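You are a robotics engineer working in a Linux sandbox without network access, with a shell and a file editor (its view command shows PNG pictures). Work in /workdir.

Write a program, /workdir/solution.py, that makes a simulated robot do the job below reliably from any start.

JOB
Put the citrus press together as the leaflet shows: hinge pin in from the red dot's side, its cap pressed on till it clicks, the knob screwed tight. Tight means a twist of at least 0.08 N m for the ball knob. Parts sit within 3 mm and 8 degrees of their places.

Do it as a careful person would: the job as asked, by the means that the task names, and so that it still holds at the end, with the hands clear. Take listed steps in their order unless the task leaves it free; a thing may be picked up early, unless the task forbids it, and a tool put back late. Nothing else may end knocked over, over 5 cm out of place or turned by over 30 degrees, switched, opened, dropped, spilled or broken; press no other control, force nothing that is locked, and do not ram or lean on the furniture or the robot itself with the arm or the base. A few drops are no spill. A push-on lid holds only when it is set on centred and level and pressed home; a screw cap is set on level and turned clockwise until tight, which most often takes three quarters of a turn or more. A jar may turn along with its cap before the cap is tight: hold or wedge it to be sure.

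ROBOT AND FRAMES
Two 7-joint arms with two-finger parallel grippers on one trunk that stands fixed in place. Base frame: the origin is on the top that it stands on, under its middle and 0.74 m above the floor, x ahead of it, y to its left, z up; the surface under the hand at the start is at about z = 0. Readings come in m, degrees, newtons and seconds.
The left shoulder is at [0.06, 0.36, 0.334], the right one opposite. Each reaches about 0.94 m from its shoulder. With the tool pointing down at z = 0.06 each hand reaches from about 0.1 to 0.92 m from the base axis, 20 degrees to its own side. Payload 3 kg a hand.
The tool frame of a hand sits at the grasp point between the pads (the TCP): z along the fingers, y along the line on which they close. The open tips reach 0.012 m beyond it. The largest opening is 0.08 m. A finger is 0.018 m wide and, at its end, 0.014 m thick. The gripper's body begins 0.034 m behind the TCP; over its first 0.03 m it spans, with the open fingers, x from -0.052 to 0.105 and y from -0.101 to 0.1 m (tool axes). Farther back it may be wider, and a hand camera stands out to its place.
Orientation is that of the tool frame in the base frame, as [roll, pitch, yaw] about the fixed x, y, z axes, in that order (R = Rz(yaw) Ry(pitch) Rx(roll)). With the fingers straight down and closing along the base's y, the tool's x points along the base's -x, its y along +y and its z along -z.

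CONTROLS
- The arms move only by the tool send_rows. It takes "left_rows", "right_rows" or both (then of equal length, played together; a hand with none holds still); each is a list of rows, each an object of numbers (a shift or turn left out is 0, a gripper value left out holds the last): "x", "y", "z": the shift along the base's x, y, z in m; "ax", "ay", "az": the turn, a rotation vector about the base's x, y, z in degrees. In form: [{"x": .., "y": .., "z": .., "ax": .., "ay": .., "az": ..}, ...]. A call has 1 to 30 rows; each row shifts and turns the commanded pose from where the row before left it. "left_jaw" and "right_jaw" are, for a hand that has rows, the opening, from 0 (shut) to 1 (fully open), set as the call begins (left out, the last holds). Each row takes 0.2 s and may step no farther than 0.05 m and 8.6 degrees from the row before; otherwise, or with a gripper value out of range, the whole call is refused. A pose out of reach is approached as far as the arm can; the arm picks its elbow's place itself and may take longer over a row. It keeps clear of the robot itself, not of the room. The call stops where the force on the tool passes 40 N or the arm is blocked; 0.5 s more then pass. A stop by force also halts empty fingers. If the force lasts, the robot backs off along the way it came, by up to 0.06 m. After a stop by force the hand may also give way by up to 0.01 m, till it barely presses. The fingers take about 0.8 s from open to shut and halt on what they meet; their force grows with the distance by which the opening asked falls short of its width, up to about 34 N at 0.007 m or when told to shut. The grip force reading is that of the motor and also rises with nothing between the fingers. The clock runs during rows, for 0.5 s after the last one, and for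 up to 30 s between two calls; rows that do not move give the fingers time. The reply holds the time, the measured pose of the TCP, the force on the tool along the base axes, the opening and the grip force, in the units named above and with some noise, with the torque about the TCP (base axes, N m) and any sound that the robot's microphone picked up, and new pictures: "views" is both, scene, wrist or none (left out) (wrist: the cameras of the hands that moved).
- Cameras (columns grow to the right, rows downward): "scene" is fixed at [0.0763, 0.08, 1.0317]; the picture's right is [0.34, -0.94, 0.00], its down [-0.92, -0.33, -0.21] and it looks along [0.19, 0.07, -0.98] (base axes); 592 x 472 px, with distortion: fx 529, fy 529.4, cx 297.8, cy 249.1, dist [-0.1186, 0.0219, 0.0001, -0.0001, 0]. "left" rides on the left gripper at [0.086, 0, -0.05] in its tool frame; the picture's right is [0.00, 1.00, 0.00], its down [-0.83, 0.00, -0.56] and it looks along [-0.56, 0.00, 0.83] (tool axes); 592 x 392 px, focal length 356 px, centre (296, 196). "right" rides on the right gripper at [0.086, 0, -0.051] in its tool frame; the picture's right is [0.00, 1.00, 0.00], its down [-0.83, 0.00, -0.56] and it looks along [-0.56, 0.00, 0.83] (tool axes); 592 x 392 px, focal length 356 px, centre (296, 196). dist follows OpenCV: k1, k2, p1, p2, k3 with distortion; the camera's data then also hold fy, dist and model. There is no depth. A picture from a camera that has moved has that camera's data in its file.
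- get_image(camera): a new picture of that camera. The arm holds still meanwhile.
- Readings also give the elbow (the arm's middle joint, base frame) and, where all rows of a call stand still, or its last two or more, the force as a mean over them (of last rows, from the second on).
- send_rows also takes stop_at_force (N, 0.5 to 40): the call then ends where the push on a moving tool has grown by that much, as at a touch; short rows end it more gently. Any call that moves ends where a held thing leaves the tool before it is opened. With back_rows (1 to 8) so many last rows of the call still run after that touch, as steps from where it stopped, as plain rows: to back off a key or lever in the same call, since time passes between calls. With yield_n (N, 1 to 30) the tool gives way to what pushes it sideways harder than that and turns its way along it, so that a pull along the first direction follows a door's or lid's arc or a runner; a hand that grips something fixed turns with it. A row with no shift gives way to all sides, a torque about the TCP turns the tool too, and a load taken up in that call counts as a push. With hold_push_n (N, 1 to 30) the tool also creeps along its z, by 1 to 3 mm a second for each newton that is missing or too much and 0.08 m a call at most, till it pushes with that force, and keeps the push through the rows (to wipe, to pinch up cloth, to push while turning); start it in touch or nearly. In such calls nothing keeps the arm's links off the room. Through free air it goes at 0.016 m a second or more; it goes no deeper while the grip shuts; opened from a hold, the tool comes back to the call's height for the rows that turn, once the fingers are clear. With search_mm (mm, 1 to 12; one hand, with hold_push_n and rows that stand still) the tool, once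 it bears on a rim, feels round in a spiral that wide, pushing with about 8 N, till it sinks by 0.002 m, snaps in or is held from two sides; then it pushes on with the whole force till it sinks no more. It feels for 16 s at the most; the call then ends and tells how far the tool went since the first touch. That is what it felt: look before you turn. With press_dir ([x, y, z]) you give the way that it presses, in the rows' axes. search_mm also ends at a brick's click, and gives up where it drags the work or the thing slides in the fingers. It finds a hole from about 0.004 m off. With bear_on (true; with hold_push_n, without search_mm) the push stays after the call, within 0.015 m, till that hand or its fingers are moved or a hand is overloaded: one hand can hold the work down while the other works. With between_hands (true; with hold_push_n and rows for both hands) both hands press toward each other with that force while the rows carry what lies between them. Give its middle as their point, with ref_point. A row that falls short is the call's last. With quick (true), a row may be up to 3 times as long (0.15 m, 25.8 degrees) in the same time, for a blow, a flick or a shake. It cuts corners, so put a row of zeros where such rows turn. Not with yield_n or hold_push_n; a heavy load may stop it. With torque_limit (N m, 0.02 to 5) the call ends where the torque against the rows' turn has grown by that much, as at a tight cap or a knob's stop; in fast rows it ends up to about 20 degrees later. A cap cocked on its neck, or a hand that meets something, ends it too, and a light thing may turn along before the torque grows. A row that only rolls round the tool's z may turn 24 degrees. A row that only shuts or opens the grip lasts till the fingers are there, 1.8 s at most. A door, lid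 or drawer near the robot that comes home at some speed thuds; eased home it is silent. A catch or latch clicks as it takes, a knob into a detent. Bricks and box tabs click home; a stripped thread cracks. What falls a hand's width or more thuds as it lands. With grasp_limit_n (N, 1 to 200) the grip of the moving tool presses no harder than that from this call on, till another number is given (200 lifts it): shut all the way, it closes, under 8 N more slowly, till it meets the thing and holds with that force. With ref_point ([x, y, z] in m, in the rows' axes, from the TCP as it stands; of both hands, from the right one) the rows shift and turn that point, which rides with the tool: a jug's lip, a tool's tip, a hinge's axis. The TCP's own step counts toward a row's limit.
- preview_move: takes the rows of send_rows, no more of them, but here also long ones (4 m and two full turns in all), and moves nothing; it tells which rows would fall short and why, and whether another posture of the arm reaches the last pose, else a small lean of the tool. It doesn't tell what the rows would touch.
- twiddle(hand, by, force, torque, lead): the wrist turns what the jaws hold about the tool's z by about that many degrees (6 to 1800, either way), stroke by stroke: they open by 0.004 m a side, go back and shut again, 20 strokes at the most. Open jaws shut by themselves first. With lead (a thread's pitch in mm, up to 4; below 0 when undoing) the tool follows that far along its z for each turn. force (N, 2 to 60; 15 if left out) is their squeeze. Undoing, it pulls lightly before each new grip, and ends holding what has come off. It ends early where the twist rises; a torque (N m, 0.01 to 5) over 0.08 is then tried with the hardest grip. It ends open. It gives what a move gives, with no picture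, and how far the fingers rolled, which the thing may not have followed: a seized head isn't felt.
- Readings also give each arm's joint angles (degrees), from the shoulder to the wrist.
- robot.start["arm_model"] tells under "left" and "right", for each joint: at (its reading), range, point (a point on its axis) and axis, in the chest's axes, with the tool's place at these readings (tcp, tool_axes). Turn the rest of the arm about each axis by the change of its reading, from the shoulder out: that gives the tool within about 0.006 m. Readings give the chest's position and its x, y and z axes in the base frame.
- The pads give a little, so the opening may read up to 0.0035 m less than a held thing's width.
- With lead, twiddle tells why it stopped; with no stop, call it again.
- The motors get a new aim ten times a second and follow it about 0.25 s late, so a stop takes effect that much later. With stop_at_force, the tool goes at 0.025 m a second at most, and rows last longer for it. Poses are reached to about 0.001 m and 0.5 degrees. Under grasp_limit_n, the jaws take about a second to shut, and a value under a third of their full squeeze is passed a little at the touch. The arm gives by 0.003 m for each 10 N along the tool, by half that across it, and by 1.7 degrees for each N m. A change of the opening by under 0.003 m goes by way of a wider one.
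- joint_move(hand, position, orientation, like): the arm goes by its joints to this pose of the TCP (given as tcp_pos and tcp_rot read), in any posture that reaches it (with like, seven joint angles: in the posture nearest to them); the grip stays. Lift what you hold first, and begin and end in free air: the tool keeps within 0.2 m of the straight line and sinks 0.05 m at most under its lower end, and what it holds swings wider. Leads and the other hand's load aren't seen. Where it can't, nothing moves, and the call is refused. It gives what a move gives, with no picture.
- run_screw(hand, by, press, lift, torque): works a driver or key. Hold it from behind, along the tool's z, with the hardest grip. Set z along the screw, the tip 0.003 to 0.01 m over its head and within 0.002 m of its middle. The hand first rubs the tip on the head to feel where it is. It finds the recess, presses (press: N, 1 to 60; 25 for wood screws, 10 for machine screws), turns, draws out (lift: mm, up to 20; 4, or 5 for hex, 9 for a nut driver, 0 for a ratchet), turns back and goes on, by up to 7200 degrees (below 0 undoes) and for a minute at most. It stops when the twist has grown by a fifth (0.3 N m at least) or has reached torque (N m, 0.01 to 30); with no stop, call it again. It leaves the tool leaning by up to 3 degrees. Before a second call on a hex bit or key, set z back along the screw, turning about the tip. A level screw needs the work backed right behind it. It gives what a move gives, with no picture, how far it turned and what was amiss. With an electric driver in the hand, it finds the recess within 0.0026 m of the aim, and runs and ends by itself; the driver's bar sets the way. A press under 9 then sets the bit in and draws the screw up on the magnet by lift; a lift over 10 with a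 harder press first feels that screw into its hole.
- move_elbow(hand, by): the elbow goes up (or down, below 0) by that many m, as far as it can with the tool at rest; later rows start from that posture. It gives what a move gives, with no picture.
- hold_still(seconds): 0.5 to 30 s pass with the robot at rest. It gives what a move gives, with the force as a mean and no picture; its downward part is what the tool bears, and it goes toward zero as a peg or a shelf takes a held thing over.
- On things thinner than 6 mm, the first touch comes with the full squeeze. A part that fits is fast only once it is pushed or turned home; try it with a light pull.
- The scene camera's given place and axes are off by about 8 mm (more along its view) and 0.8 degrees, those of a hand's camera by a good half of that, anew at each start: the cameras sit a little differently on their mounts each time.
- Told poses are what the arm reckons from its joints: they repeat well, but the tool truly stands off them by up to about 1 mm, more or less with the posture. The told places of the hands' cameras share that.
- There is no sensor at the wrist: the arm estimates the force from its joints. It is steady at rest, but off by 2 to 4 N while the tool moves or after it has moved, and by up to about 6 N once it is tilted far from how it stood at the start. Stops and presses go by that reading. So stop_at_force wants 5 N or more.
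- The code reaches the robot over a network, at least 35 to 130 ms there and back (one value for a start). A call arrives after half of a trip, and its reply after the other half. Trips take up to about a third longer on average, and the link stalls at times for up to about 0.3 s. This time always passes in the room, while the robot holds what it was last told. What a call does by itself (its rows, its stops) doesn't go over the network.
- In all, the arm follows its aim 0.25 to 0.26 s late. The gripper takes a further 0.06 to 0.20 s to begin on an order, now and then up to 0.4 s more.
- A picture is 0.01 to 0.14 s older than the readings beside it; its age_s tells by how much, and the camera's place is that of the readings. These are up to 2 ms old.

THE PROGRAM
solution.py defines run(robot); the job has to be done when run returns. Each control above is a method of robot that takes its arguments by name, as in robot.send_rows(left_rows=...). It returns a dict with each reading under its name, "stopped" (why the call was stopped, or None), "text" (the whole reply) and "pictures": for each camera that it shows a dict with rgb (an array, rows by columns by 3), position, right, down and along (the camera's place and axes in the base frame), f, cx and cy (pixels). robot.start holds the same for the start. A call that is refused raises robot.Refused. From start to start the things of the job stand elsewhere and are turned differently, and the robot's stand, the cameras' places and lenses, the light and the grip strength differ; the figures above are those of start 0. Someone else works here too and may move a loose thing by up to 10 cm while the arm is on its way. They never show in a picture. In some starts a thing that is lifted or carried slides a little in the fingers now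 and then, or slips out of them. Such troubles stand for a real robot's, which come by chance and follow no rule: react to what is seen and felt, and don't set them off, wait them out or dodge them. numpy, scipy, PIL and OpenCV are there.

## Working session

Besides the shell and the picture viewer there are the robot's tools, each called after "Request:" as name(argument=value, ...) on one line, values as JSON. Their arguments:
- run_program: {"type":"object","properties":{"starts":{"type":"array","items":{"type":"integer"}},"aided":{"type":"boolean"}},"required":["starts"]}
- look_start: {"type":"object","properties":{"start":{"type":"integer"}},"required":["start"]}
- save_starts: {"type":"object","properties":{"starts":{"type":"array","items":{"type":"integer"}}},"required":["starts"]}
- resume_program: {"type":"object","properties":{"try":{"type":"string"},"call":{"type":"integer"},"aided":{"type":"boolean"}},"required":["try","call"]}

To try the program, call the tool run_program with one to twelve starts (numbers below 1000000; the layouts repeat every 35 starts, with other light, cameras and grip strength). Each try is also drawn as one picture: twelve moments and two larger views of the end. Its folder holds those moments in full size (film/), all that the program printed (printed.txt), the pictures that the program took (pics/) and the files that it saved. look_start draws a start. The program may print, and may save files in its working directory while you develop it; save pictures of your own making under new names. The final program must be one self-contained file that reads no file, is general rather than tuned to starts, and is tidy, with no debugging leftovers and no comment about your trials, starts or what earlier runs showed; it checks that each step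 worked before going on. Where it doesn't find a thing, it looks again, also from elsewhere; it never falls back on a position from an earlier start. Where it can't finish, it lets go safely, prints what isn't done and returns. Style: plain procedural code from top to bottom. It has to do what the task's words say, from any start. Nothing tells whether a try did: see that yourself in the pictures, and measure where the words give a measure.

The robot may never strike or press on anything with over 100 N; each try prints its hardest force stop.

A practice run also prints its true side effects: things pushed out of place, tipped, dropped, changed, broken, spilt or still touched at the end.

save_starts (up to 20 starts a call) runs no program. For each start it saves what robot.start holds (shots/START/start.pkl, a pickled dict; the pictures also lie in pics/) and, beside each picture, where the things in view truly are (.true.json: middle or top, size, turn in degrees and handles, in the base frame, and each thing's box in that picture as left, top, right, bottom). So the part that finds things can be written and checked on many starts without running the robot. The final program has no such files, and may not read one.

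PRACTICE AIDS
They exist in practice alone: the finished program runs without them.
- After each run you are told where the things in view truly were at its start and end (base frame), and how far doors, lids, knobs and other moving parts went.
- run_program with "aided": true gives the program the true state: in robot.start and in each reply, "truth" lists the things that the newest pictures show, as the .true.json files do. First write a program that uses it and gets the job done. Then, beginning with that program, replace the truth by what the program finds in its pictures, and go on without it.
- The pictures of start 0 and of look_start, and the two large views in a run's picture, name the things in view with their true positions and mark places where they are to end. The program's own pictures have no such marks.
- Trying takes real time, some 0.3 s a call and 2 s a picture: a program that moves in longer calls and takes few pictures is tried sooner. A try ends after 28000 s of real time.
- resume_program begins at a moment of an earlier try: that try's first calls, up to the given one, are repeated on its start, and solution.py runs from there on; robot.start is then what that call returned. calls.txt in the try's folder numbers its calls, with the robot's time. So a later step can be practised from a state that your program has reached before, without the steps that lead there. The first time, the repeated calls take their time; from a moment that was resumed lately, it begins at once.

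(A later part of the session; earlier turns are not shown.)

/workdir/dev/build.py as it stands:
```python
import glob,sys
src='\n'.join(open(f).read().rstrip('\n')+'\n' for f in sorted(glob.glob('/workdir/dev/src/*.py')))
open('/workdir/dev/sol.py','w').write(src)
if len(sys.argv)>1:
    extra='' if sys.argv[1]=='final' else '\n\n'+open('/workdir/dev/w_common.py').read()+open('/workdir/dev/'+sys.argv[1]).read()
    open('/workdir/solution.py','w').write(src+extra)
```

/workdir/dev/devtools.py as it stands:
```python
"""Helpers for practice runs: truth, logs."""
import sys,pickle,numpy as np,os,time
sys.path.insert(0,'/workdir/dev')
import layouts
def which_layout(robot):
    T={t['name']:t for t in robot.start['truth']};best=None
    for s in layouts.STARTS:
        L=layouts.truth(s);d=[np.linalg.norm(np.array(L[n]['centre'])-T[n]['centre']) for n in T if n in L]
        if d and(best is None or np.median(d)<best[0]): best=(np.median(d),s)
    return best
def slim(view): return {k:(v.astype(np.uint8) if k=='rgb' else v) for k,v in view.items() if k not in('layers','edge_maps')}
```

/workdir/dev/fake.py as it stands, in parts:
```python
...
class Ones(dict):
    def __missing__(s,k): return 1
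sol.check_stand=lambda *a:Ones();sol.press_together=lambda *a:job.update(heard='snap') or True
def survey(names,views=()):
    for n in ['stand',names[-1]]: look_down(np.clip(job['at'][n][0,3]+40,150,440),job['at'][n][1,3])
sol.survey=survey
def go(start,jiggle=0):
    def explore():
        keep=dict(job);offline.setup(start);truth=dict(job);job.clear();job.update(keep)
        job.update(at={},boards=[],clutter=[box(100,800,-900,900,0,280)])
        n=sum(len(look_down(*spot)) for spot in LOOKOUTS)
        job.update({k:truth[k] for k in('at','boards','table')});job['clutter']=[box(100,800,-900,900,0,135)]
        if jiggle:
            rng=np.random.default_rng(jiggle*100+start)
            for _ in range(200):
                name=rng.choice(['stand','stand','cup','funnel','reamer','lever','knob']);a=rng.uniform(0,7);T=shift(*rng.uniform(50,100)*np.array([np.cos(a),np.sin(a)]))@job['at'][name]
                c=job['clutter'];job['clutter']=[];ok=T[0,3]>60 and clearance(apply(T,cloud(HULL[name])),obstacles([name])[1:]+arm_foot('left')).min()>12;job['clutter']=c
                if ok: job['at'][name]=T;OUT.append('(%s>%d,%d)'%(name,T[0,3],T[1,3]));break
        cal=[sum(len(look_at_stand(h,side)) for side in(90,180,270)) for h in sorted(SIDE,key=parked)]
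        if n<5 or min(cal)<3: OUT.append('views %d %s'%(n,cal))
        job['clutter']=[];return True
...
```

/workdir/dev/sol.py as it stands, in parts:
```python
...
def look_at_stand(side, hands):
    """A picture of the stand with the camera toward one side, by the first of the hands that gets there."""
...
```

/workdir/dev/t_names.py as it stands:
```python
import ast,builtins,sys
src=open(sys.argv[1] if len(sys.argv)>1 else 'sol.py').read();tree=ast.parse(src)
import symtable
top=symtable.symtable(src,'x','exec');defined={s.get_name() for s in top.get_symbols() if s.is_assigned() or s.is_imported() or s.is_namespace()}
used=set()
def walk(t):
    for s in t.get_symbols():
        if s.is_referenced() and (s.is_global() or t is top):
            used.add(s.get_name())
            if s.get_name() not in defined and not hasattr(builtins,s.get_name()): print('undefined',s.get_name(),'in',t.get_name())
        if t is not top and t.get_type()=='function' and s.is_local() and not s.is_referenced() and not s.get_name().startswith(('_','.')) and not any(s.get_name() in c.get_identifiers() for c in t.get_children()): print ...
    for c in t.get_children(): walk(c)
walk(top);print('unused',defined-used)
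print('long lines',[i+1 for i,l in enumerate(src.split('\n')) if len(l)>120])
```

```bash
cd /workdir/dev && cat src/i_find.py; cat w_full.py w_common.py
```

```text
# ---------------------------------------------------------------- finding things on the table

WOOD = np.array([0.62, 0.49, 0.34], np.float32)
COLOUR = {"stand": "green", "funnel": "plain", "lever": "pale", "cup": "plain", "reamer": "yellow", "knob": "red",
          "pin": "pale", "cap": "dark"}
LOOKOUTS = [(220, -60), (380, -170), (380, 200), (220, 230), (310, 560)]
MORE_LOOKOUTS = [(140, 130), (150, 620), (440, 480), (440, 20), (150, -200), (330, -420)]
# Likenesses that are enough from anywhere, and from right above.
SURE, FAIR = 0.68, 0.57
ON_REST = {"pin": shift(17.6, 0, 19.8), "cap": shift(-34, 0, 19.8)}


def colours(view):
    """Masks of the things' colours. The wood of the table tells the colour of the light."""
    if "colours" not in view:
        rgb = cv2.GaussianBlur(view["rgb"], (0, 0), 0.7) / 255
        hue, fullness, _ = cv2.split(cv2.cvtColor(rgb, cv2.COLOR_RGB2HSV))
        wooden = (hue > 15) & (hue < 50) & (fullness > 0.33)
        if wooden.mean() > 0.05:
            rgb *= WOOD / np.median(rgb[wooden], 0)
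        hue, fullness, value = cv2.split(cv2.cvtColor(rgb, cv2.COLOR_RGB2HSV))
        green = (hue > 85) & (hue < 175) & (fullness > 0.16)
        plain = (fullness < np.where(value < 0.3, 0.45, 0.29)) & ~green
        view["colours"] = dict(green=green, plain=plain, pale=plain & (value > 0.3), dark=plain & (value < 0.36),
                               yellow=(hue > 38) & (hue < 60) & (fullness > 0.66),
                               red=((hue < 11) | (hue > 340)) & (fullness > 0.55), brown=(hue < 26) & (value < 0.4))
    return view["colours"]


def camera_of(view):
    """Takes points from the base frame to the camera's."""
    return job["eye"][view["hand"]] @ inv(view["tool"])


def pixels_of(view, points):
    return project(view, apply(camera_of(view), points))


def on_table(view, pixels, height=0):
    eye, pixels = inv(camera_of(view)), np.reshape(pixels, (-1, 2))
    rays = np.column_stack([(pixels - view["centre"]) / view["f"], np.ones(len(pixels))]) @ eye[:3, :3].T
    return eye[:3, 3] + rays * (height - eye[2, 3]) / np.minimum(rays[:, 2:], -0.05)


def widen(mask, by):
    return cv2.dilate(mask.astype(np.uint8), cv2.getStructuringElement(cv2.MORPH_ELLIPSE, (2 * by + 1,) * 2)) > 0


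def cover(view, solids):
    """The pixels that the robot and the given solids cover."""
    mask = np.zeros(view["size"][::-1], np.uint8)
    fingers = np.split(apply(view["tool"], finger_points(view["gap"] - 4) * [1.3, 1.03, 1.05]), 2)
    solids = solids + MAST + arm_foot("left") + arm_foot("right")
    for points in fingers + [cloud([solid], solid[1].max() / 4) for solid in solids]:
        points = apply(camera_of(view), points)
        points = points[points[:, 2] > 25]
        if len(points) > 2:
            cv2.fillConvexPoly(mask, cv2.convexHull(project(view, points).astype(np.int32)), 1)
    return mask > 0


def painted_edges(view, name, covered):
    """The edge maps, less all edges that are covered or do not touch the thing's colour."""
    coloured = widen(colours(view)[COLOUR[name]], 3) if name in COLOUR else True
    return edge_maps(view) * np.pad(coloured & ~covered, 1)


def silhouette(view, shapes):
    mask = np.zeros(view["size"][::-1], np.uint8)
    for shape, T in shapes:
        corners = np.round(16 * project(view, apply(T, shape["points"]))).astype(np.int32)
        for face in corners[shape["faces"][facing(shape, T)]]:
            cv2.fillConvexPoly(mask, face, 1, shift=4)
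    return mask > 0


def likeness(view, name, T, covered):
    """How well a thing at a pose agrees with the picture's edges and colours. What is hidden counts against it."""
    shape = (MESH[name], camera_of(view) @ T)
    others = [(MESH[part], shape[1] @ PLACE[part]) for part in job["mounted"][1:] if name == "stand"]
    points, normals = outline(dict(view, centre=view["centre"] + 300, size=view["size"] + 600), *shape, others, 2)
    if len(points) < 8:
        return 0
    score = edge_score(painted_edges(view, name, covered), project(view, points), normals)
    if name in COLOUR:
        body, known = silhouette(view, [shape]), ~covered & ~silhouette(view, others)
        coloured = colours(view)[COLOUR[name]] & known
        stray = colours(view)["plain"] & known | coloured
        overlap = (body & coloured).sum() / max((body & known | widen(body, 8) & stray).sum(), 1)
        score = np.sqrt(score * overlap)
    return score


def guesses(view, name, lying, covered):
    """The poses on the table at which a thing's outline meets most edges of its colour."""
    camera, maps = camera_of(view), painted_edges(view, name, covered)
    body = apply(lying, MESH[name]["points"])
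    radius, top = np.hypot(body[:, 0], body[:, 1]).max(), 0 if name == "stand" else body[:, 2].max()
    scale = view["f"] / (inv(camera)[2, 3] - top)
    near = widen(colours(view)[COLOUR[name]] & ~covered, int(scale * (25 if name in ("cup", "stand") else 8)))
    spots = on_table(view, 2 * np.argwhere((near & ~covered)[::2, ::2])[:, ::-1], top) * [1, 1, 0]
    spots = spots[(spots[:, 1] > job["table"][0]) & (spots[:, 1] < job["table"][1])]
    if not len(spots):
        return []
    middle = on_table(view, view["centre"])[0]
    steps = ((spots - middle) @ camera[:3, :3].T).astype(np.float32)[:, None]
    best, best_yaw = np.zeros(len(spots)), np.zeros(len(spots))
    same_all_round = name in ROUND and abs(lying[2, 2]) > 0.99
    for yaw in [0] if same_all_round else np.arange(0, 360, np.degrees(4 / scale / radius)):
        points, normals = outline(view, MESH[name], camera @ flat(*middle[:2], yaw) @ lying, step=2)
        chosen = np.arange(len(spots))
        for many in (16, 150):
            some = np.linspace(0, len(points) - 1, many).astype(int)
            score = edge_score(maps, project(view, points[some] + steps[chosen]), normals[some])
            chosen, score = chosen[np.argsort(-score)[:400]], -np.sort(-score)[:400]
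        better = score > best[chosen]
        best[chosen[better]], best_yaw[chosen[better]] = score[better], yaw
    found, least = [], max(0.15, 0.6 * best.max())
    while len(found) < 6 and best.max() > least:
        i = best.argmax()
        found.append(flat(*spots[i, :2], best_yaw[i]) @ lying)
        best[np.linalg.norm(spots - spots[i], axis=1) < 14] = 0
    return found


def polish(view, name, T, covered):
    """Fits a thing from a guess, and gives its likeness and its pose."""
    base, lying = upright(T), inv(upright(T)) @ T
    things = [(name, [camera_of(view) @ base, name, lying])]
    things += [(part, [camera_of(view) @ base, name, PLACE[part]]) for part in job["mounted"][1:] if name == "stand"]
    bare = dict(view, things=things)
    state = sweep(bare, name, name, (9, 9, 0), about_z([0]), 1.5)
    state, _ = fit([bare], [name], {name: np.array(ON_TABLE) * 2}, 3, state)
    T = base @ nudge(state[name]) @ lying
    return likeness(view, name, T, covered), T


def search(view, name, covered):
    poses = [T for lying in LYING[name] for T in guesses(view, name, lying, covered)]
    if name in ("lever", "pin"):
        poses += [upright(T) @ spin(z=180) @ inv(upright(T)) @ T for T in poses]
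    return max([(0, None)] + [polish(view, name, T, covered) for T in poses], key=lambda found: found[0])


def rest_under(view, name, T, covered):
    """The pose of the rest, if the pin or cap that was found lies on it."""
    x, y, _ = on_table(view, pixels_of(view, T[:3, 3]), ON_REST[name][2, 3])[0]
    yaws = np.arange(0, 360, 4) if name == "cap" else yaw_of(T) + np.arange(-12, 13, 4)
    rests = [flat(x, y, yaw) @ shift(-ON_REST[name][0, 3]) for yaw in yaws]
    score, rest = polish(view, "rest", max(rests, key=lambda R: likeness(view, "rest", R, covered)), covered)
    return rest if score > 0.45 and np.hypot(*(rest @ ON_REST[name])[:2, 3] - (x, y)) < 7 else None


def find_table(views):
    """The y of the table's right and left edges, or of the farthest that the views show."""
    limits = []
    for side in (-1, 1):
        view = max(views, key=lambda view: side * view["tool"][1, 3])
        ys = np.arange(380, (side * on_table(view, [(8, 196), (584, 196)])[:, 1]).max(), 1.5) * side
        xs, score = np.arange(150, 440, 5), []
        for slope in np.radians(np.arange(-3, 3.1, 0.5)):
            lines = pixels_of(view, np.stack(np.broadcast_arrays(xs, ys[:, None] + slope * (xs - 300), 0), -1))
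            across = np.tile((lines[0, -1] - lines[0, 0])[::-1] * [1, -1], (len(xs), 1))
            score.append(edge_score(edge_maps(view), lines, across))
        score = np.max(score, 0)
        limits.append(ys[np.argmax(score > 0.8 * score.max())] if score.max() > 0.42 else ys[-1])
    return limits


def find_leaflets(views):
    """Frames of the boards on the far side of the table: pale within their lower edge, wood before and beside it."""
    along = np.linspace(-202, 202, 21)
    inside = [(x, y, 1.73 * x) for x in (3, 10, 25) for y in along]
    outside = [(x, y, 0) for x in (-4, -10) for y in along]
    outside += [(x, side * y, 0) for x in (4, 12) for y in (218, 228, 240, 255) for side in (1, -1)]
    signs = np.array([1] * len(inside) + [-1] * len(outside))
    ys = np.arange(job["table"][0] + 100, job["table"][1] - 190, 6)
    spots = np.stack(np.meshgrid(np.arange(400, 600, 3), ys, [0]), -1).reshape(-1, 1, 3)
    yaws = np.arange(-12, 12.1, 1)
    score = np.zeros((len(yaws), len(spots)))
    for view in views:
        paper = np.pad(np.where(colours(view)["plain"], 1, -1) * ~cover(view, []) * ~colours(view)["green"], 1)
        for i, yaw in enumerate(yaws):
            pixels = pixels_of(view, spots + apply(spin(z=yaw), inside + outside))
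            x, y = np.moveaxis(np.clip(pixels + 1.5, 0, view["size"] + 1).astype(int), -1, 0)
            score[i] += paper[y, x] @ signs
    found = []
    while score.max() > 45:
        i, j = np.unravel_index(score.argmax(), score.shape)
        found.append(flat(*spots[j, 0, :2], yaws[i]))
        score[:, abs(spots[:, 0, 1] - spots[j, 0, 1]) < 420] = 0
    return found


def find_clutter(views):
    """Solids for all else that stands on the table: closed patches of edges that are no known thing."""
    found = []
    for view in views:
        marks = (edge_maps(view).max(0)[1:-1, 1:-1] > 0.45) | colours(view)["brown"]
        y = on_table(view, np.argwhere(marks | True)[:, ::-1])[:, 1].reshape(marks.shape)
        marks &= ~widen(cover(view, obstacles()[1:]), 6) & (y > job["table"][0] + 6) & (y < job["table"][1] - 6)
        patches = (~widen(~widen(marks, 3), 3)).astype(np.uint8)
        cv2.drawContours(patches, cv2.findContours(patches, cv2.RETR_EXTERNAL, cv2.CHAIN_APPROX_NONE)[0], -1, 1, -1)
        patches = widen(~widen(patches == 0, 6), 6).astype(np.uint8)
        for patch in cv2.findContours(patches, cv2.RETR_EXTERNAL, cv2.CHAIN_APPROX_NONE)[0]:
            (x, y), sides, yaw = cv2.minAreaRect(on_table(view, patch[:, 0])[:, :2].astype(np.float32))
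            (a, b), height = np.array(sides) / 2, min(sides) if min(sides) < 58 else 130
            if min(sides) > 19:
                found.append((np.linalg.norm(patch.mean((0, 1)) - view["centre"]),
                              placed(flat(x, y, yaw), [box(-a, a, -b, b, 0, height)])[0]))
    solids = []
    for _, solid in sorted(found, key=lambda each: each[0]):
        if clearance(solid[0][None, :3, 3] * [1, 1, 0], solids)[0] > 12:
            solids.append(solid)
    return solids


def look_down(x, y):
    """A picture straight down on a place, by whichever hand gets there."""
    poses = [(looking_at(tool((0, 0, 0), heading, 34), (x, y, 0), 500, 0), abs(heading - 180) / 20)
             for heading in range(90, 271, 15)]
    hands = sorted(SIDE, key=lambda hand: 300 * parked(hand) - SIDE[hand] * y)
    for hand in hands:
        if visit(hand, poses):
            return [look(hand)]
    return []


def recognise(view, name, known):
    """The likeness and pose of a thing in a view, at its last place if it still fits there."""
    covered = cover(view, job["boards"] + [s for other in known for s in placed(job["at"][other], HULL[other])])
    last, score = job["at"].get(name), 0
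    if last is not None:
        column, row = (pixels_of(view, apply(last, MIDDLE[name])) + 1).astype(int).clip(0, view["size"] + 1)
        if not np.pad(~widen(cover(view, []), 6), 1)[row, column]:
            return 0, last
        score, T = polish(view, name, last, covered)
        length, angle = apart(T, last)
        if length < 4 and (angle < 4 or name in ROUND + ("cap",)):
            score, T = score + 0.06, last
        if score > SURE:
            return score, T
    found_score, found = search(view, name, covered)
    if found_score <= score:
        return score, last if last is None else T
    if name in ON_REST:
        rest = rest_under(view, name, found, covered)
        found = found if rest is None else rest @ ON_REST[name]
    return found_score, found


def put_at(name, T):
    """Notes a new place. The rest goes along with what lies on it."""
    if name == "stand" and "stand" in job["at"]:
        move_stand(T)
    job["at"][name] = T
    if on_rest(name):
        job["at"]["rest"] = upright(T) @ shift(-ON_REST[name][0, 3])
    job["clutter"] = [solid for solid in job["clutter"] if clearance(T[None, :3, 3], [solid])[0] > 0]


def survey(needed, others=(), views=()):
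    """Finds things: in the given views, from above where they seem to be, and then from all other lookouts."""
    missing, been = [name for name in COLOUR if name in needed or name in others], []
    hints = {name: job["at"][name][:2, 3] for name in missing if name in job["at"]}
    hints.update(job.pop("fallen", {}))
    while True:
        for name in list(missing) if views else ():
            unsure = missing + ["rest"] + [part for part in job["at"] if on_stand(part) and "stand" in missing]
            known = [other for other in job["at"] if other not in unsure]
            score, T, view = max([(*recognise(view, name, known), view) for view in views], key=lambda each: each[0])
            if score > SURE or score > FAIR and np.linalg.norm(pixels_of(view, T[:3, 3]) - view["centre"]) < 130:
                put_at(name, T)
                missing.remove(name)
            elif score > FAIR - 0.15:
                hints[name] = T[:2, 3]
            elif name in job["at"] and name != "stand" and score:
                del job["at"][name]
        spots = [(np.clip(hints[name][0] + 40, 150, 440), hints[name][1]) for name in missing if name in hints]
        spots = [spot for spot in spots + LOOKOUTS + MORE_LOOKOUTS
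                 if all(np.hypot(*np.subtract(spot, old)) > 50 for old in been)]
        if not spots or not missing:
            break
        been.append(spots[0])
        views = look_down(*spots[0])
    for name in set(missing) & set(needed):
        raise Trouble("the %s cannot be found" % name)


def explore():
    """Maps the table, finds all things and learns how the cameras sit."""
    job.update(at={}, boards=[], clutter=[box(100, 800, -900, 900, 0, 280)])
    views = [view for spot in LOOKOUTS for view in look_down(*spot)]
    for calibrated in (False, True):
        job["table"] = find_table(views)
        job["boards"] = [solid for T in find_leaflets(views) for solid in leaflet_hull(T)]
        if calibrated:
            job["clutter"] = []
            survey(["stand"], COLOUR, views)
        else:
            survey(["stand"], (), views)
            job["clutter"] = [box(100, 800, -900, 900, 0, 135)]
            for hand in sorted(SIDE, key=parked):
                calibrate(hand)
    job["clutter"] = find_clutter(views)
    return True
_run=run
def _wrap(fname,show):
    f=globals()[fname]
    def g(*a,**k):
        t0=time.process_time();r=f(*a,**k);txt=show(a,r)
        if txt: note('  >>',fname,txt,'cpu %.0f'%(time.process_time()-t0))
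        return r
    globals()[fname]=g
def _pt(p): return p and '%s %s mounts=%s cost=%s tilt=%s'%(p['name'],p['hand'],p['mounts'],r1(p.get('cost',0)),offline.tilt_of(p['grasp']) if 'grasp' in p else '-')
def _xy(T): return T is not None and r1([*T[:3,3],yaw_of(T)],0)
_wrap('plan_next',lambda a,r:_pt(r));_wrap('plan_put',lambda a,r:_pt(r))
_wrap('recognise',lambda a,r:r[0] and '%s %.2f %s'%(a[1],r[0],_xy(r[1])))
_wrap('find_table',lambda a,r:str(r1(r,0)));_wrap('find_leaflets',lambda a,r:str([_xy(T) for T in r]))
_wrap('find_clutter',lambda a,r:str([(round(T[0,3]),round(T[1,3]),*r1(2*h,0)) for T,h,_ in r]))
_wrap('inspect',lambda a,r:'%s %s %s'%(a[0],r,a[0] in job['at'] and r1(difference(PLACE[a[0]],inv(seat(a[0]))@job['at'][a[0]]))))
_wrap('press_together',lambda a,r:'%s %s'%(r,job['heard']));_wrap('squeeze_cap_home',lambda a,r:str(r))
_polish=polish
def polish(*a):
    global fit
    f,fit=fit,_fit
    try: return _polish(*a)
    finally: fit=f
VIEWS=[]
_look_down=look_down
def look_down(*a):
    r=_look_down(*a);VIEWS.extend((job['calls'],devtools.slim(v)) for v in r);return r
_advance=advance
def advance(name):
    pickle.dump({k:v for k,v in job.items() if k not in('robot','read')},open('cp_%d.pkl'%job['calls'],'wb'));note('== advance',name,'checkpoint',job['calls'])
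    open('log.txt','w').write('\n'.join(LOG)+'\n')
    return _advance(name)
_print=print
def print(*a):
    note('PRINT',*a);t=' '.join(map(str,a)).replace('Trying again, since the ','~').replace('mounting the ','')
    if t!=job.get('said'): _print('#%d'%job.get('calls',0),t[:110])
    job['said']=t
def run(robot):
    guarded(robot,_run);pickle.dump(VIEWS,open('views.pkl','wb'))
_wrap('plan_slide',lambda a,r:'%s %s'%(a[0],r and '%s from %s to %s grasp tilt %s'%(r['hand'],_xy(job['at']['stand']),_xy(r['goal']),r1(r['grasp'][:3,:3].ravel(),1))))
import sys; sys.path.insert(0,'/workdir/dev')
import devtools,offline,pickle,time,traceback
LOG=[];FITS=[]
def note(*a):
    LOG.append(' '.join(str(x) for x in a))
def r1(v,n=1): return np.round(np.array(v,float),n).tolist()
_call=call
def call(control,**a):
    hand=a.get('hand') or ('left' if 'left_rows' in a else 'right');both='left_rows' in a and 'right_rows' in a
    short={k:(v if 'rows' not in k else '%d rows sum %s'%(len(v),r1(np.array([list(r.values()) for r in v]).sum(0)*[1e3,1e3,1e3,1,1,1]))) for k,v in a.items() if k not in('hand','orientation','position')}
    if 'like' in short: short['like']=r1(short['like'],0)
    who='/'.join(f.name for f in traceback.extract_stack()[-5:-1] if f.name not in('send','run','<module>'))
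    try: r=_call(control,**a)
    except Trouble as e:
        note('REFUSED',who,hand,short,'from',r1(reading(hand,'joint angles'),0));raise
    job['calls']=job.get('calls',0)+1
    extra=[l for l in r['text'].split('\n') if any(w in l.lower() for w in('sound','heard','click','thud','crack','stopp','short','felt','twid','roll','stroke'))]
    note('#%d %.0fs'%(job['calls'],r['t']),who,hand[0],short,'->',r1(tcp(hand)[:3,3]),'gap',r1(gap(hand)),'F',r1(reading(hand,'ft_force')),*(['J',r1(reading(hand,'joint angles'),0)] if control=='joint_move' else []),*(['R',r1(tcp('right')[:3,3]),r1(reading('right','ft_force'))] if both else []),r['stopped'] or '',*extra)
    return r
_new_view=new_view
def new_view(hand,reply):
    v=_new_view(hand,reply);v['file']='v_%d.png'%job.get('calls',0);cv2.imwrite(v['file'],v['rgb'][:,:,::-1].astype(np.uint8));return v
def slim(v): return {k:x for k,x in v.items() if k not in('layers','edge_maps','colours','rgb')}
devtools.slim=slim
_fit=fit
def fit(views,names,spread,reach=4,state=None):
    widths=reach;r=_fit(views,names,spread,widths,state)
    note('   FIT%d'%len(FITS),traceback.extract_stack()[-2].name,{k:r1(v,2) for k,v in r[0].items() if not k.startswith('slack ') and abs(v).max()>.005},{k:round(float(v),2) for k,v in r[1].items()})
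    FITS.append(([slim(v) for v in views],names,spread,widths,state,r));return r
def use_truth(robot):
    d,s=devtools.which_layout(robot);offline.setup(s)
    job['at']=dict(offline.job['at']);job['clutter']=offline.job['clutter'];job['table']=offline.job['table'];return s
def checkpoint(tag):
    pickle.dump({k:v for k,v in job.items() if k not in('robot','read')},open('cp_%s.pkl'%tag,'wb'));print('checkpoint',tag,'call',job.get('calls'))
def restore(robot,path):
    job.clear();job.update(pickle.load(open(path,'rb')),robot=robot,read=robot.start)
    for k,v in dict(shunned={h:[] for h in SIDE},holder=None,heard='',trail={h:[] for h in SIDE},checked=job['mounted'][1:],fast=['cap'],attempts=0,rounds=dict.fromkeys(PLACE,0),chance=np.random.default_rng(0)).items(): job.setdefault(k,v)
    if 'sent' not in job: job['sent']={h:tcp(h) for h in SIDE}
def guarded(robot,body):
    t0=time.time()
    try: body(robot)
    except Exception as e:
        tb=traceback.extract_tb(e.__traceback__);print('FAILED',repr(e),' < '.join('%s:%d'%(f.name,f.lineno) for f in tb[::-1][:7]))
    open('log.txt','w').write('\n'.join(LOG)+'\n');pickle.dump(FITS,open('fits.pkl','wb'));print('real %.0f s, cpu %.0f s'%(time.time()-t0,time.process_time()))
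```

```bash
cd /workdir/dev && python3 - <<'E'
s=open('fake.py').read()
s=s.replace("sol.check_stand=lambda *a:Ones()","sol.check_stand=lambda *a,**k:Ones()")
s=s.replace("""def survey(names,views=()):
    for n in ['stand',names[-1]]: look_down""","""def survey(names,others=(),views=()):
    for n in names: look_down""")
s=s.replace("look_at_stand(h,side)","look_at_stand(side,[h])")
open('fake.py','w').write(s)
E
python3 build.py && python3 t_names.py; (python3 fake.py 0 7 16 19 26 > f1.txt 2>&1 &  python3 fake.py 32 27 28 29 30 > f2.txt 2>&1; wait); cat f1.txt f2.txt
```

```text
unused local circle in lathe
unused local frames in arm_balls
unused local T in placed
unused local spacing in cloud
unused local points in room_along
unused local spot in ways_to_set_down
unused local step in move_stand
unused local leg in rows_along
unused local view in find_edges
unused local lines in find_edges
unused local along in find_edges
unused local state in scene_of
unused local owners in fit
unused local light in edge_maps
unused local dx in edge_maps
unused local dy in edge_maps
unused local pixels in edge_score
unused local step in sweep
unused local i in sweep
unused local side in furnish
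unused local side in look_at_stand
unused local middle in look_at_stand
unused local spread in find_askew
unused local turns in find_askew
unused local view in search
unused local covered in search
unused local along in find_leaflets
unused local x in look_down
unused local others in survey
unused local unsure in survey
unused local known in survey
unused local goal in lower_in
unused {'_', 'run'}
long lines []
 0 SLIDEr0[-60, 30, -60] cup:l60/6 fun:r0/6 rea:l0/1 lev:l15/3 pin:l15/4 CAP:r0/4 cap:r15/4 kno:l0/1 hops 139 jump 35s
 7 CUP:r45/7 cup:l60/7 fun:r0/7 rea:l0/1 lev:r15/4 pin:l0/3 CAP:l0/4 cap:l15/4 kno:r0/4 hops 154 jump 31s
16 CUP:l30/6 cup:l60/6 fun:r0/4 rea:r0/0 lev:r15/2 pin:l0/3 CAP:l0/5 cap:l15/5 kno:r0/7 hops 156 jump 49s
19 CUP:r-30/5 cup:l60/5 SLIDEl0[-30, -60, -30] fun:l30/6 rea:r0/2 SLIDEl0[-30, 30, 90] lev:l45/4 SLIDEl60[30, 30, -30] pin:l15/3 CAP:r0/5 cap:l0/5 kno:r0/3 hops 173 jump 60s
26 cup:l60/7 fun:l0/7 rea:r0/1 lev:r30/2 pin:l0/3 CAP:l0/4 cap:l15/4 KNO:r-30/1 kno:r0/1 hops 143 40s
32 SLIDEr0[-30, 0, -90] cup:l60/6 SLIDEr0[0, 0, -90] fun:r0/3 rea:r0/1 [the hands find no room to mount the lever.] [the hands find no room to mount the lever.] hops 104 43s
27 cup:l60/5 fun:l45/4 rea:l45/7 SLIDEr0[-60, -180, 90] lev:l0/4 pin:l15/4 SLIDEl60[0, -60, 0] CAP:l25/6 cap:r15/6 kno:r0/1 hops 148 jump 41s
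28 cup:l60/5 fun:l0/3 rea:l0/1 lev:r15/2 SLIDEr0[-60, 0, -60] pin:l0/3 CAP:r0/5 cap:l15/5 kno:r0/1 hops 139 jump 23s
29 cup:l60/6 fun:l15/4 rea:r0/1 lev:r0/3 pin:r0/3 CAP:l24/5 cap:r30/5 kno:l0/1 hops 134 jump 49s
30 SLIDEr0[0, -30, -90] cup:l60/5 fun:l15/3 rea:l0/1 SLIDEl0[0, -60, -90] lev:r0/2 pin:l30/5 CAP:r25/4 cap:l15/4 kno:r0/2 hops 145 jump 44s
```

```bash
cd /workdir/dev && python3 build.py w_full.py
```

```text
(no output)
```

Request:
run_program(starts=[27,28,29,30,31,33])

```text
start 27: the program ran to its end; ended at 922 s after 465 calls; force stops 0; side effects: none; picture: runs/041_start27/film.png
truly, at the start (base frame, m): green press stand middle [0.38, 0.349, 0.08], turned -95.0 degrees; juice cup middle [0.105, 0.519, 0.031], turned -165.0 degrees; juice funnel middle [0.443, 0.615, 0.016], turned 95.0 degrees; reamer cone middle [0.228, 0.448, 0.018], turned -42.0 degrees; press lever middle [0.41, 0.489, 0.031], turned -74.0 degrees; hinge pin middle [0.463, 0.163, 0.02], turned -69.0 degrees; pin cap middle [0.454, 0.214, 0.02], turned 77.0 degrees; ball knob middle [0.184, 0.188, 0.015], turned 68.0 degrees; salt mill leaflet middle [0.624, -0.21, 0.133], turned -90.0 degrees; hexagon drive nut middle [0.41, 0.0, 0.007], turned -80.0 degrees; pin rest middle [0.46, 0.18, 0.01], turned -80.0 degrees; brass band middle [0.43, -0.085, 0.004], turned -90.0 degrees; citrus press leaflet middle [0.626, 0.392, 0.133], turned -92.0 degrees; guide bush middle [0.32, 0.0, 0.009], turned -90.0 degrees; burr ring middle [0.335, -0.08, 0.014], turned -55.0 degrees
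truly, at the end (base frame, m): green press stand middle [0.38, 0.349, 0.08], turned -95.0 degrees; juice cup middle [0.364, 0.351, 0.043], turned 20.0 degrees; juice funnel middle [0.366, 0.364, 0.098], turned 85.0 degrees; reamer cone middle [0.364, 0.351, 0.121], turned 67.0 degrees; press lever middle [0.448, 0.584, 0.019], turned -114.0 degrees; hinge pin middle [0.463, 0.163, 0.02], turned -69.0 degrees; pin cap middle [0.454, 0.214, 0.02], turned 77.0 degrees; ball knob middle [0.184, 0.188, 0.015], turned 68.0 degrees
#129 Trying again, since joint_move was refused: it found no way there; nothing moved.
#191 ~left arm was stopped: stopped (left hand): the held thing left the tool; the commanded pose is now the measur
#252 ~lever cannot be found.
#313 ~fingers met something over the lever.
#458 Giving up, since a step failed too often.
#461 Not done: lever, pin, cap, knob.
#461 real 1185 s, cpu 175 s

start 28: the program ran to its end; ended at 565 s after 182 calls; force stops 0; side effects: none; picture: runs/041_start28/film.png
truly, at the start (base frame, m): green press stand middle [0.398, 0.178, 0.08], turned -2.0 degrees; juice cup middle [0.336, 0.344, 0.031], turned -144.0 degrees; juice funnel middle [0.523, 0.443, 0.016], turned -54.0 degrees; reamer cone middle [0.236, -0.085, 0.018], turned 9.0 degrees; press lever middle [0.19, 0.118, 0.031], turned -40.0 degrees; hinge pin middle [0.372, -0.006, 0.02], turned -90.0 degrees; pin cap middle [0.382, 0.045, 0.02], turned 56.0 degrees; ball knob middle [0.364, -0.082, 0.015], turned -71.0 degrees; citrus press leaflet middle [0.605, 0.112, 0.133], turned -97.0 degrees; pin rest middle [0.376, 0.011, 0.01], turned -101.0 degrees; hexagon drive nut middle [0.41, -0.2, 0.007], turned -80.0 degrees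; guide bush middle [0.32, -0.2, 0.009], turned -90.0 degrees; brass band middle [0.43, -0.285, 0.004], turned -90.0 degrees; burr ring middle [0.335, -0.28, 0.014], turned -55.0 degrees
truly, at the end (base frame, m): green press stand middle [0.398, 0.178, 0.08], turned -2.0 degrees; juice cup middle [0.398, 0.161, 0.043], turned 34.0 degrees; juice funnel middle [0.512, 0.291, 0.017], turned -109.0 degrees; reamer cone middle [0.236, -0.085, 0.018], turned 9.0 degrees; press lever middle [0.19, 0.118, 0.031], turned -40.0 degrees; hinge pin middle [0.372, -0.006, 0.02], turned -90.0 degrees; pin cap middle [0.382, 0.045, 0.02], turned 56.0 degrees; ball knob middle [0.364, -0.082, 0.015], turned -71.0 degrees
#90 ~left arm was stopped: stopped (left hand): the held thing left the tool; the commanded pose is now the measur
#127 ~hands find no room to mount the funnel.
#179 Giving up, since a step failed too often.
#182 Not done: funnel, reamer, lever, pin, cap, knob.
#182 real 918 s, cpu 265 s

start 29: the program ran to its end; ended at 1198 s after 659 calls; force stops 2, the hardest at 44 N; side effects: none; picture: runs/041_start29/film.png
truly, at the start (base frame, m): green press stand middle [0.34, 0.118, 0.08], turned 90.0 degrees; juice cup middle [0.281, 0.381, 0.031], turned -99.0 degrees; juice funnel middle [0.396, 0.373, 0.016], turned 165.0 degrees; reamer cone middle [0.154, 0.033, 0.018], turned -152.0 degrees; press lever middle [0.311, 0.268, 0.031], turned -95.0 degrees; hinge pin middle [0.322, -0.043, 0.02], turned -89.0 degrees; pin cap middle [0.331, 0.008, 0.02], turned 57.0 degrees; ball knob middle [0.225, -0.059, 0.015], turned 3.0 degrees; citrus press leaflet middle [0.576, 0.168, 0.133], turned -90.0 degrees; pin rest middle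 [0.325, -0.025, 0.01], turned -101.0 degrees; hexagon drive nut middle [0.36, -0.25, 0.007], turned -80.0 degrees
truly, at the end (base frame, m): green press stand middle [0.238, 0.108, 0.08], turned 13.0 degrees; juice cup middle [0.242, 0.093, 0.043], turned 23.0 degrees; juice funnel middle [0.228, 0.089, 0.098], turned -163.0 degrees; reamer cone middle [0.241, 0.093, 0.121], turned -85.0 degrees; press lever middle [0.251, 0.074, 0.137], turned 16.0 degrees; hinge pin middle [0.229, 0.159, 0.15], turned 104.0 degrees; pin cap middle [0.204, 0.153, 0.15], turned -77.0 degrees; ball knob middle [0.343, -0.232, 0.015], turned -52.0 degrees; salt mill leaflet middle [0.574, -0.46, 0.133], turned -90.0 degrees; mill spindle middle [0.405, -0.516, 0.027], turned -90.0 degrees
#61 Trying again, since joint_move was refused: it found no way there; nothing moved.
#318 ~left arm was stopped: stopped (left hand): the held thing left the tool; the commanded pose is now the measur
#372 ~knob does not sit in the fingers as it should.
#405 ~knob is not in its place.
#441 ~right hand was stopped: stopped in row 4 (right hand): the force on the tool passed its limit at 41 N (the re
#457 ~right hand was stopped: stopped in row 2 (right hand): the force on the tool passed its limit at 44 N (the re
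#502 ~fingers missed the knob.
#654 ~knob is not in its place.
#654 Giving up, since a step failed too often.
#657 Not done: knob.
#657 real 1727 s, cpu 174 s

start 30: the program ran to its end; ended at 840 s after 357 calls; force stops 0; side effects: none; picture: runs/041_start30/film.png
truly, at the start (base frame, m): green press stand middle [0.397, 0.132, 0.08], turned 92.0 degrees; juice cup middle [0.285, 0.43, 0.031], turned -172.0 degrees; juice funnel middle [0.389, 0.398, 0.016], turned 70.0 degrees; reamer cone middle [0.435, -0.05, 0.018], turned -133.0 degrees; press lever middle [0.313, 0.279, 0.031], turned -82.0 degrees; hinge pin middle [0.243, 0.036, 0.02], turned -79.0 degrees; pin cap middle [0.244, 0.088, 0.02], turned 67.0 degrees; ball knob middle [0.281, 0.156, 0.015], turned -94.0 degrees; citrus press leaflet middle [0.623, 0.242, 0.133], turned -90.0 degrees
truly, at the end (base frame, m): green press stand middle [0.398, 0.101, 0.08], turned 3.0 degrees; juice cup middle [0.399, 0.085, 0.043], turned -17.0 degrees; juice funnel middle [0.386, 0.084, 0.098], turned -177.0 degrees; reamer cone middle [0.399, 0.085, 0.121], turned -132.0 degrees; press lever middle [0.401, 0.065, 0.137], turned 4.0 degrees; hinge pin middle [0.397, 0.153, 0.149], turned 93.0 degrees; pin cap middle [0.372, 0.152, 0.149], turned 93.0 degrees; ball knob middle [0.407, -0.018, 0.171], turned -133.0 degrees
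#337 ~knob stopped 4 mm from its place.
#357 The citrus press is put together.
#357 real 1401 s, cpu 124 s

start 31: the program ran to its end; ended at 812 s after 355 calls; force stops 0; side effects: none; picture: runs/041_start31/film.png
truly, at the start (base frame, m): green press stand middle [0.394, 0.1, 0.08], turned -81.0 degrees; juice cup middle [0.131, 0.158, 0.031], turned 158.0 degrees; juice funnel middle [0.405, 0.336, 0.016], turned -167.0 degrees; reamer cone middle [0.217, -0.007, 0.018], turned -118.0 degrees; press lever middle [0.335, 0.212, 0.031], turned -90.0 degrees; hinge pin middle [0.462, -0.078, 0.02], turned -84.0 degrees; pin cap middle [0.467, -0.026, 0.02], turned 62.0 degrees; ball knob middle [0.351, -0.122, 0.015], turned 39.0 degrees; citrus press leaflet middle [0.626, 0.165, 0.133], turned -89.0 degrees; pin rest middle [0.464, -0.06, 0.01], turned -95.0 degrees; hexagon drive nut middle [0.41, -0.25, 0.007], turned -80.0 degrees
truly, at the end (base frame, m): green press stand middle [0.394, 0.1, 0.08], turned -81.0 degrees; juice cup middle [0.378, 0.098, 0.043], turned 102.0 degrees; juice funnel middle [0.376, 0.111, 0.098], turned 99.0 degrees; reamer cone middle [0.378, 0.098, 0.121], turned -141.0 degrees; press lever middle [0.358, 0.094, 0.137], turned -80.0 degrees; hinge pin middle [0.445, 0.107, 0.149], turned 1.0 degrees; pin cap middle [0.441, 0.132, 0.149], turned -167.0 degrees; ball knob middle [0.276, 0.08, 0.171], turned -36.0 degrees; mill spindle middle [0.455, -0.516, 0.027], turned -90.0 degrees
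#355 The citrus press is put together.
#355 real 1286 s, cpu 122 s

start 33: the program ran to its end; ended at 920 s after 393 calls; force stops 0; side effects: none; picture: runs/041_start33/film.png
truly, at the start (base frame, m): green press stand middle [0.399, 0.374, 0.08], turned -93.0 degrees; juice cup middle [0.137, 0.569, 0.031], turned 40.0 degrees; juice funnel middle [0.341, 0.617, 0.016], turned -28.0 degrees; reamer cone middle [0.213, 0.354, 0.018], turned -154.0 degrees; press lever middle [0.413, 0.498, 0.031], turned -85.0 degrees; hinge pin middle [0.301, 0.207, 0.02], turned -102.0 degrees; pin cap middle [0.322, 0.255, 0.02], turned 44.0 degrees; ball knob middle [0.444, 0.092, 0.015], turned -164.0 degrees; hexagon drive nut middle [0.41, 0.0, 0.007], turned -80.0 degrees; brass band middle [0.43, -0.085, 0.004], turned -90.0 degrees; guide bush middle [0.32, 0.0, 0.009], turned -90.0 degrees; burr ring middle [0.335, -0.08, 0.014], turned -55.0 degrees; salt mill leaflet middle [0.624, -0.21, 0.133], turned -90.0 degrees; citrus press leaflet middle [0.628, 0.337, 0.133], turned -92.0 degrees; pin rest middle [0.308, 0.224, 0.01], turned -113.0 degrees
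truly, at the end (base frame, m): green press stand middle [0.398, 0.405, 0.08], turned -153.0 degrees; juice cup middle [0.391, 0.419, 0.043], turned 143.0 degrees; juice funnel middle [0.403, 0.425, 0.098], turned 27.0 degrees; reamer cone middle [0.391, 0.419, 0.121], turned 48.0 degrees; press lever middle [0.382, 0.437, 0.137], turned -153.0 degrees; hinge pin middle [0.42, 0.358, 0.149], turned -63.0 degrees; pin cap middle [0.443, 0.369, 0.149], turned -63.0 degrees; ball knob middle [0.344, 0.511, 0.171], turned -106.0 degrees
#393 The citrus press is put together.
#393 real 1518 s, cpu 161 s
```

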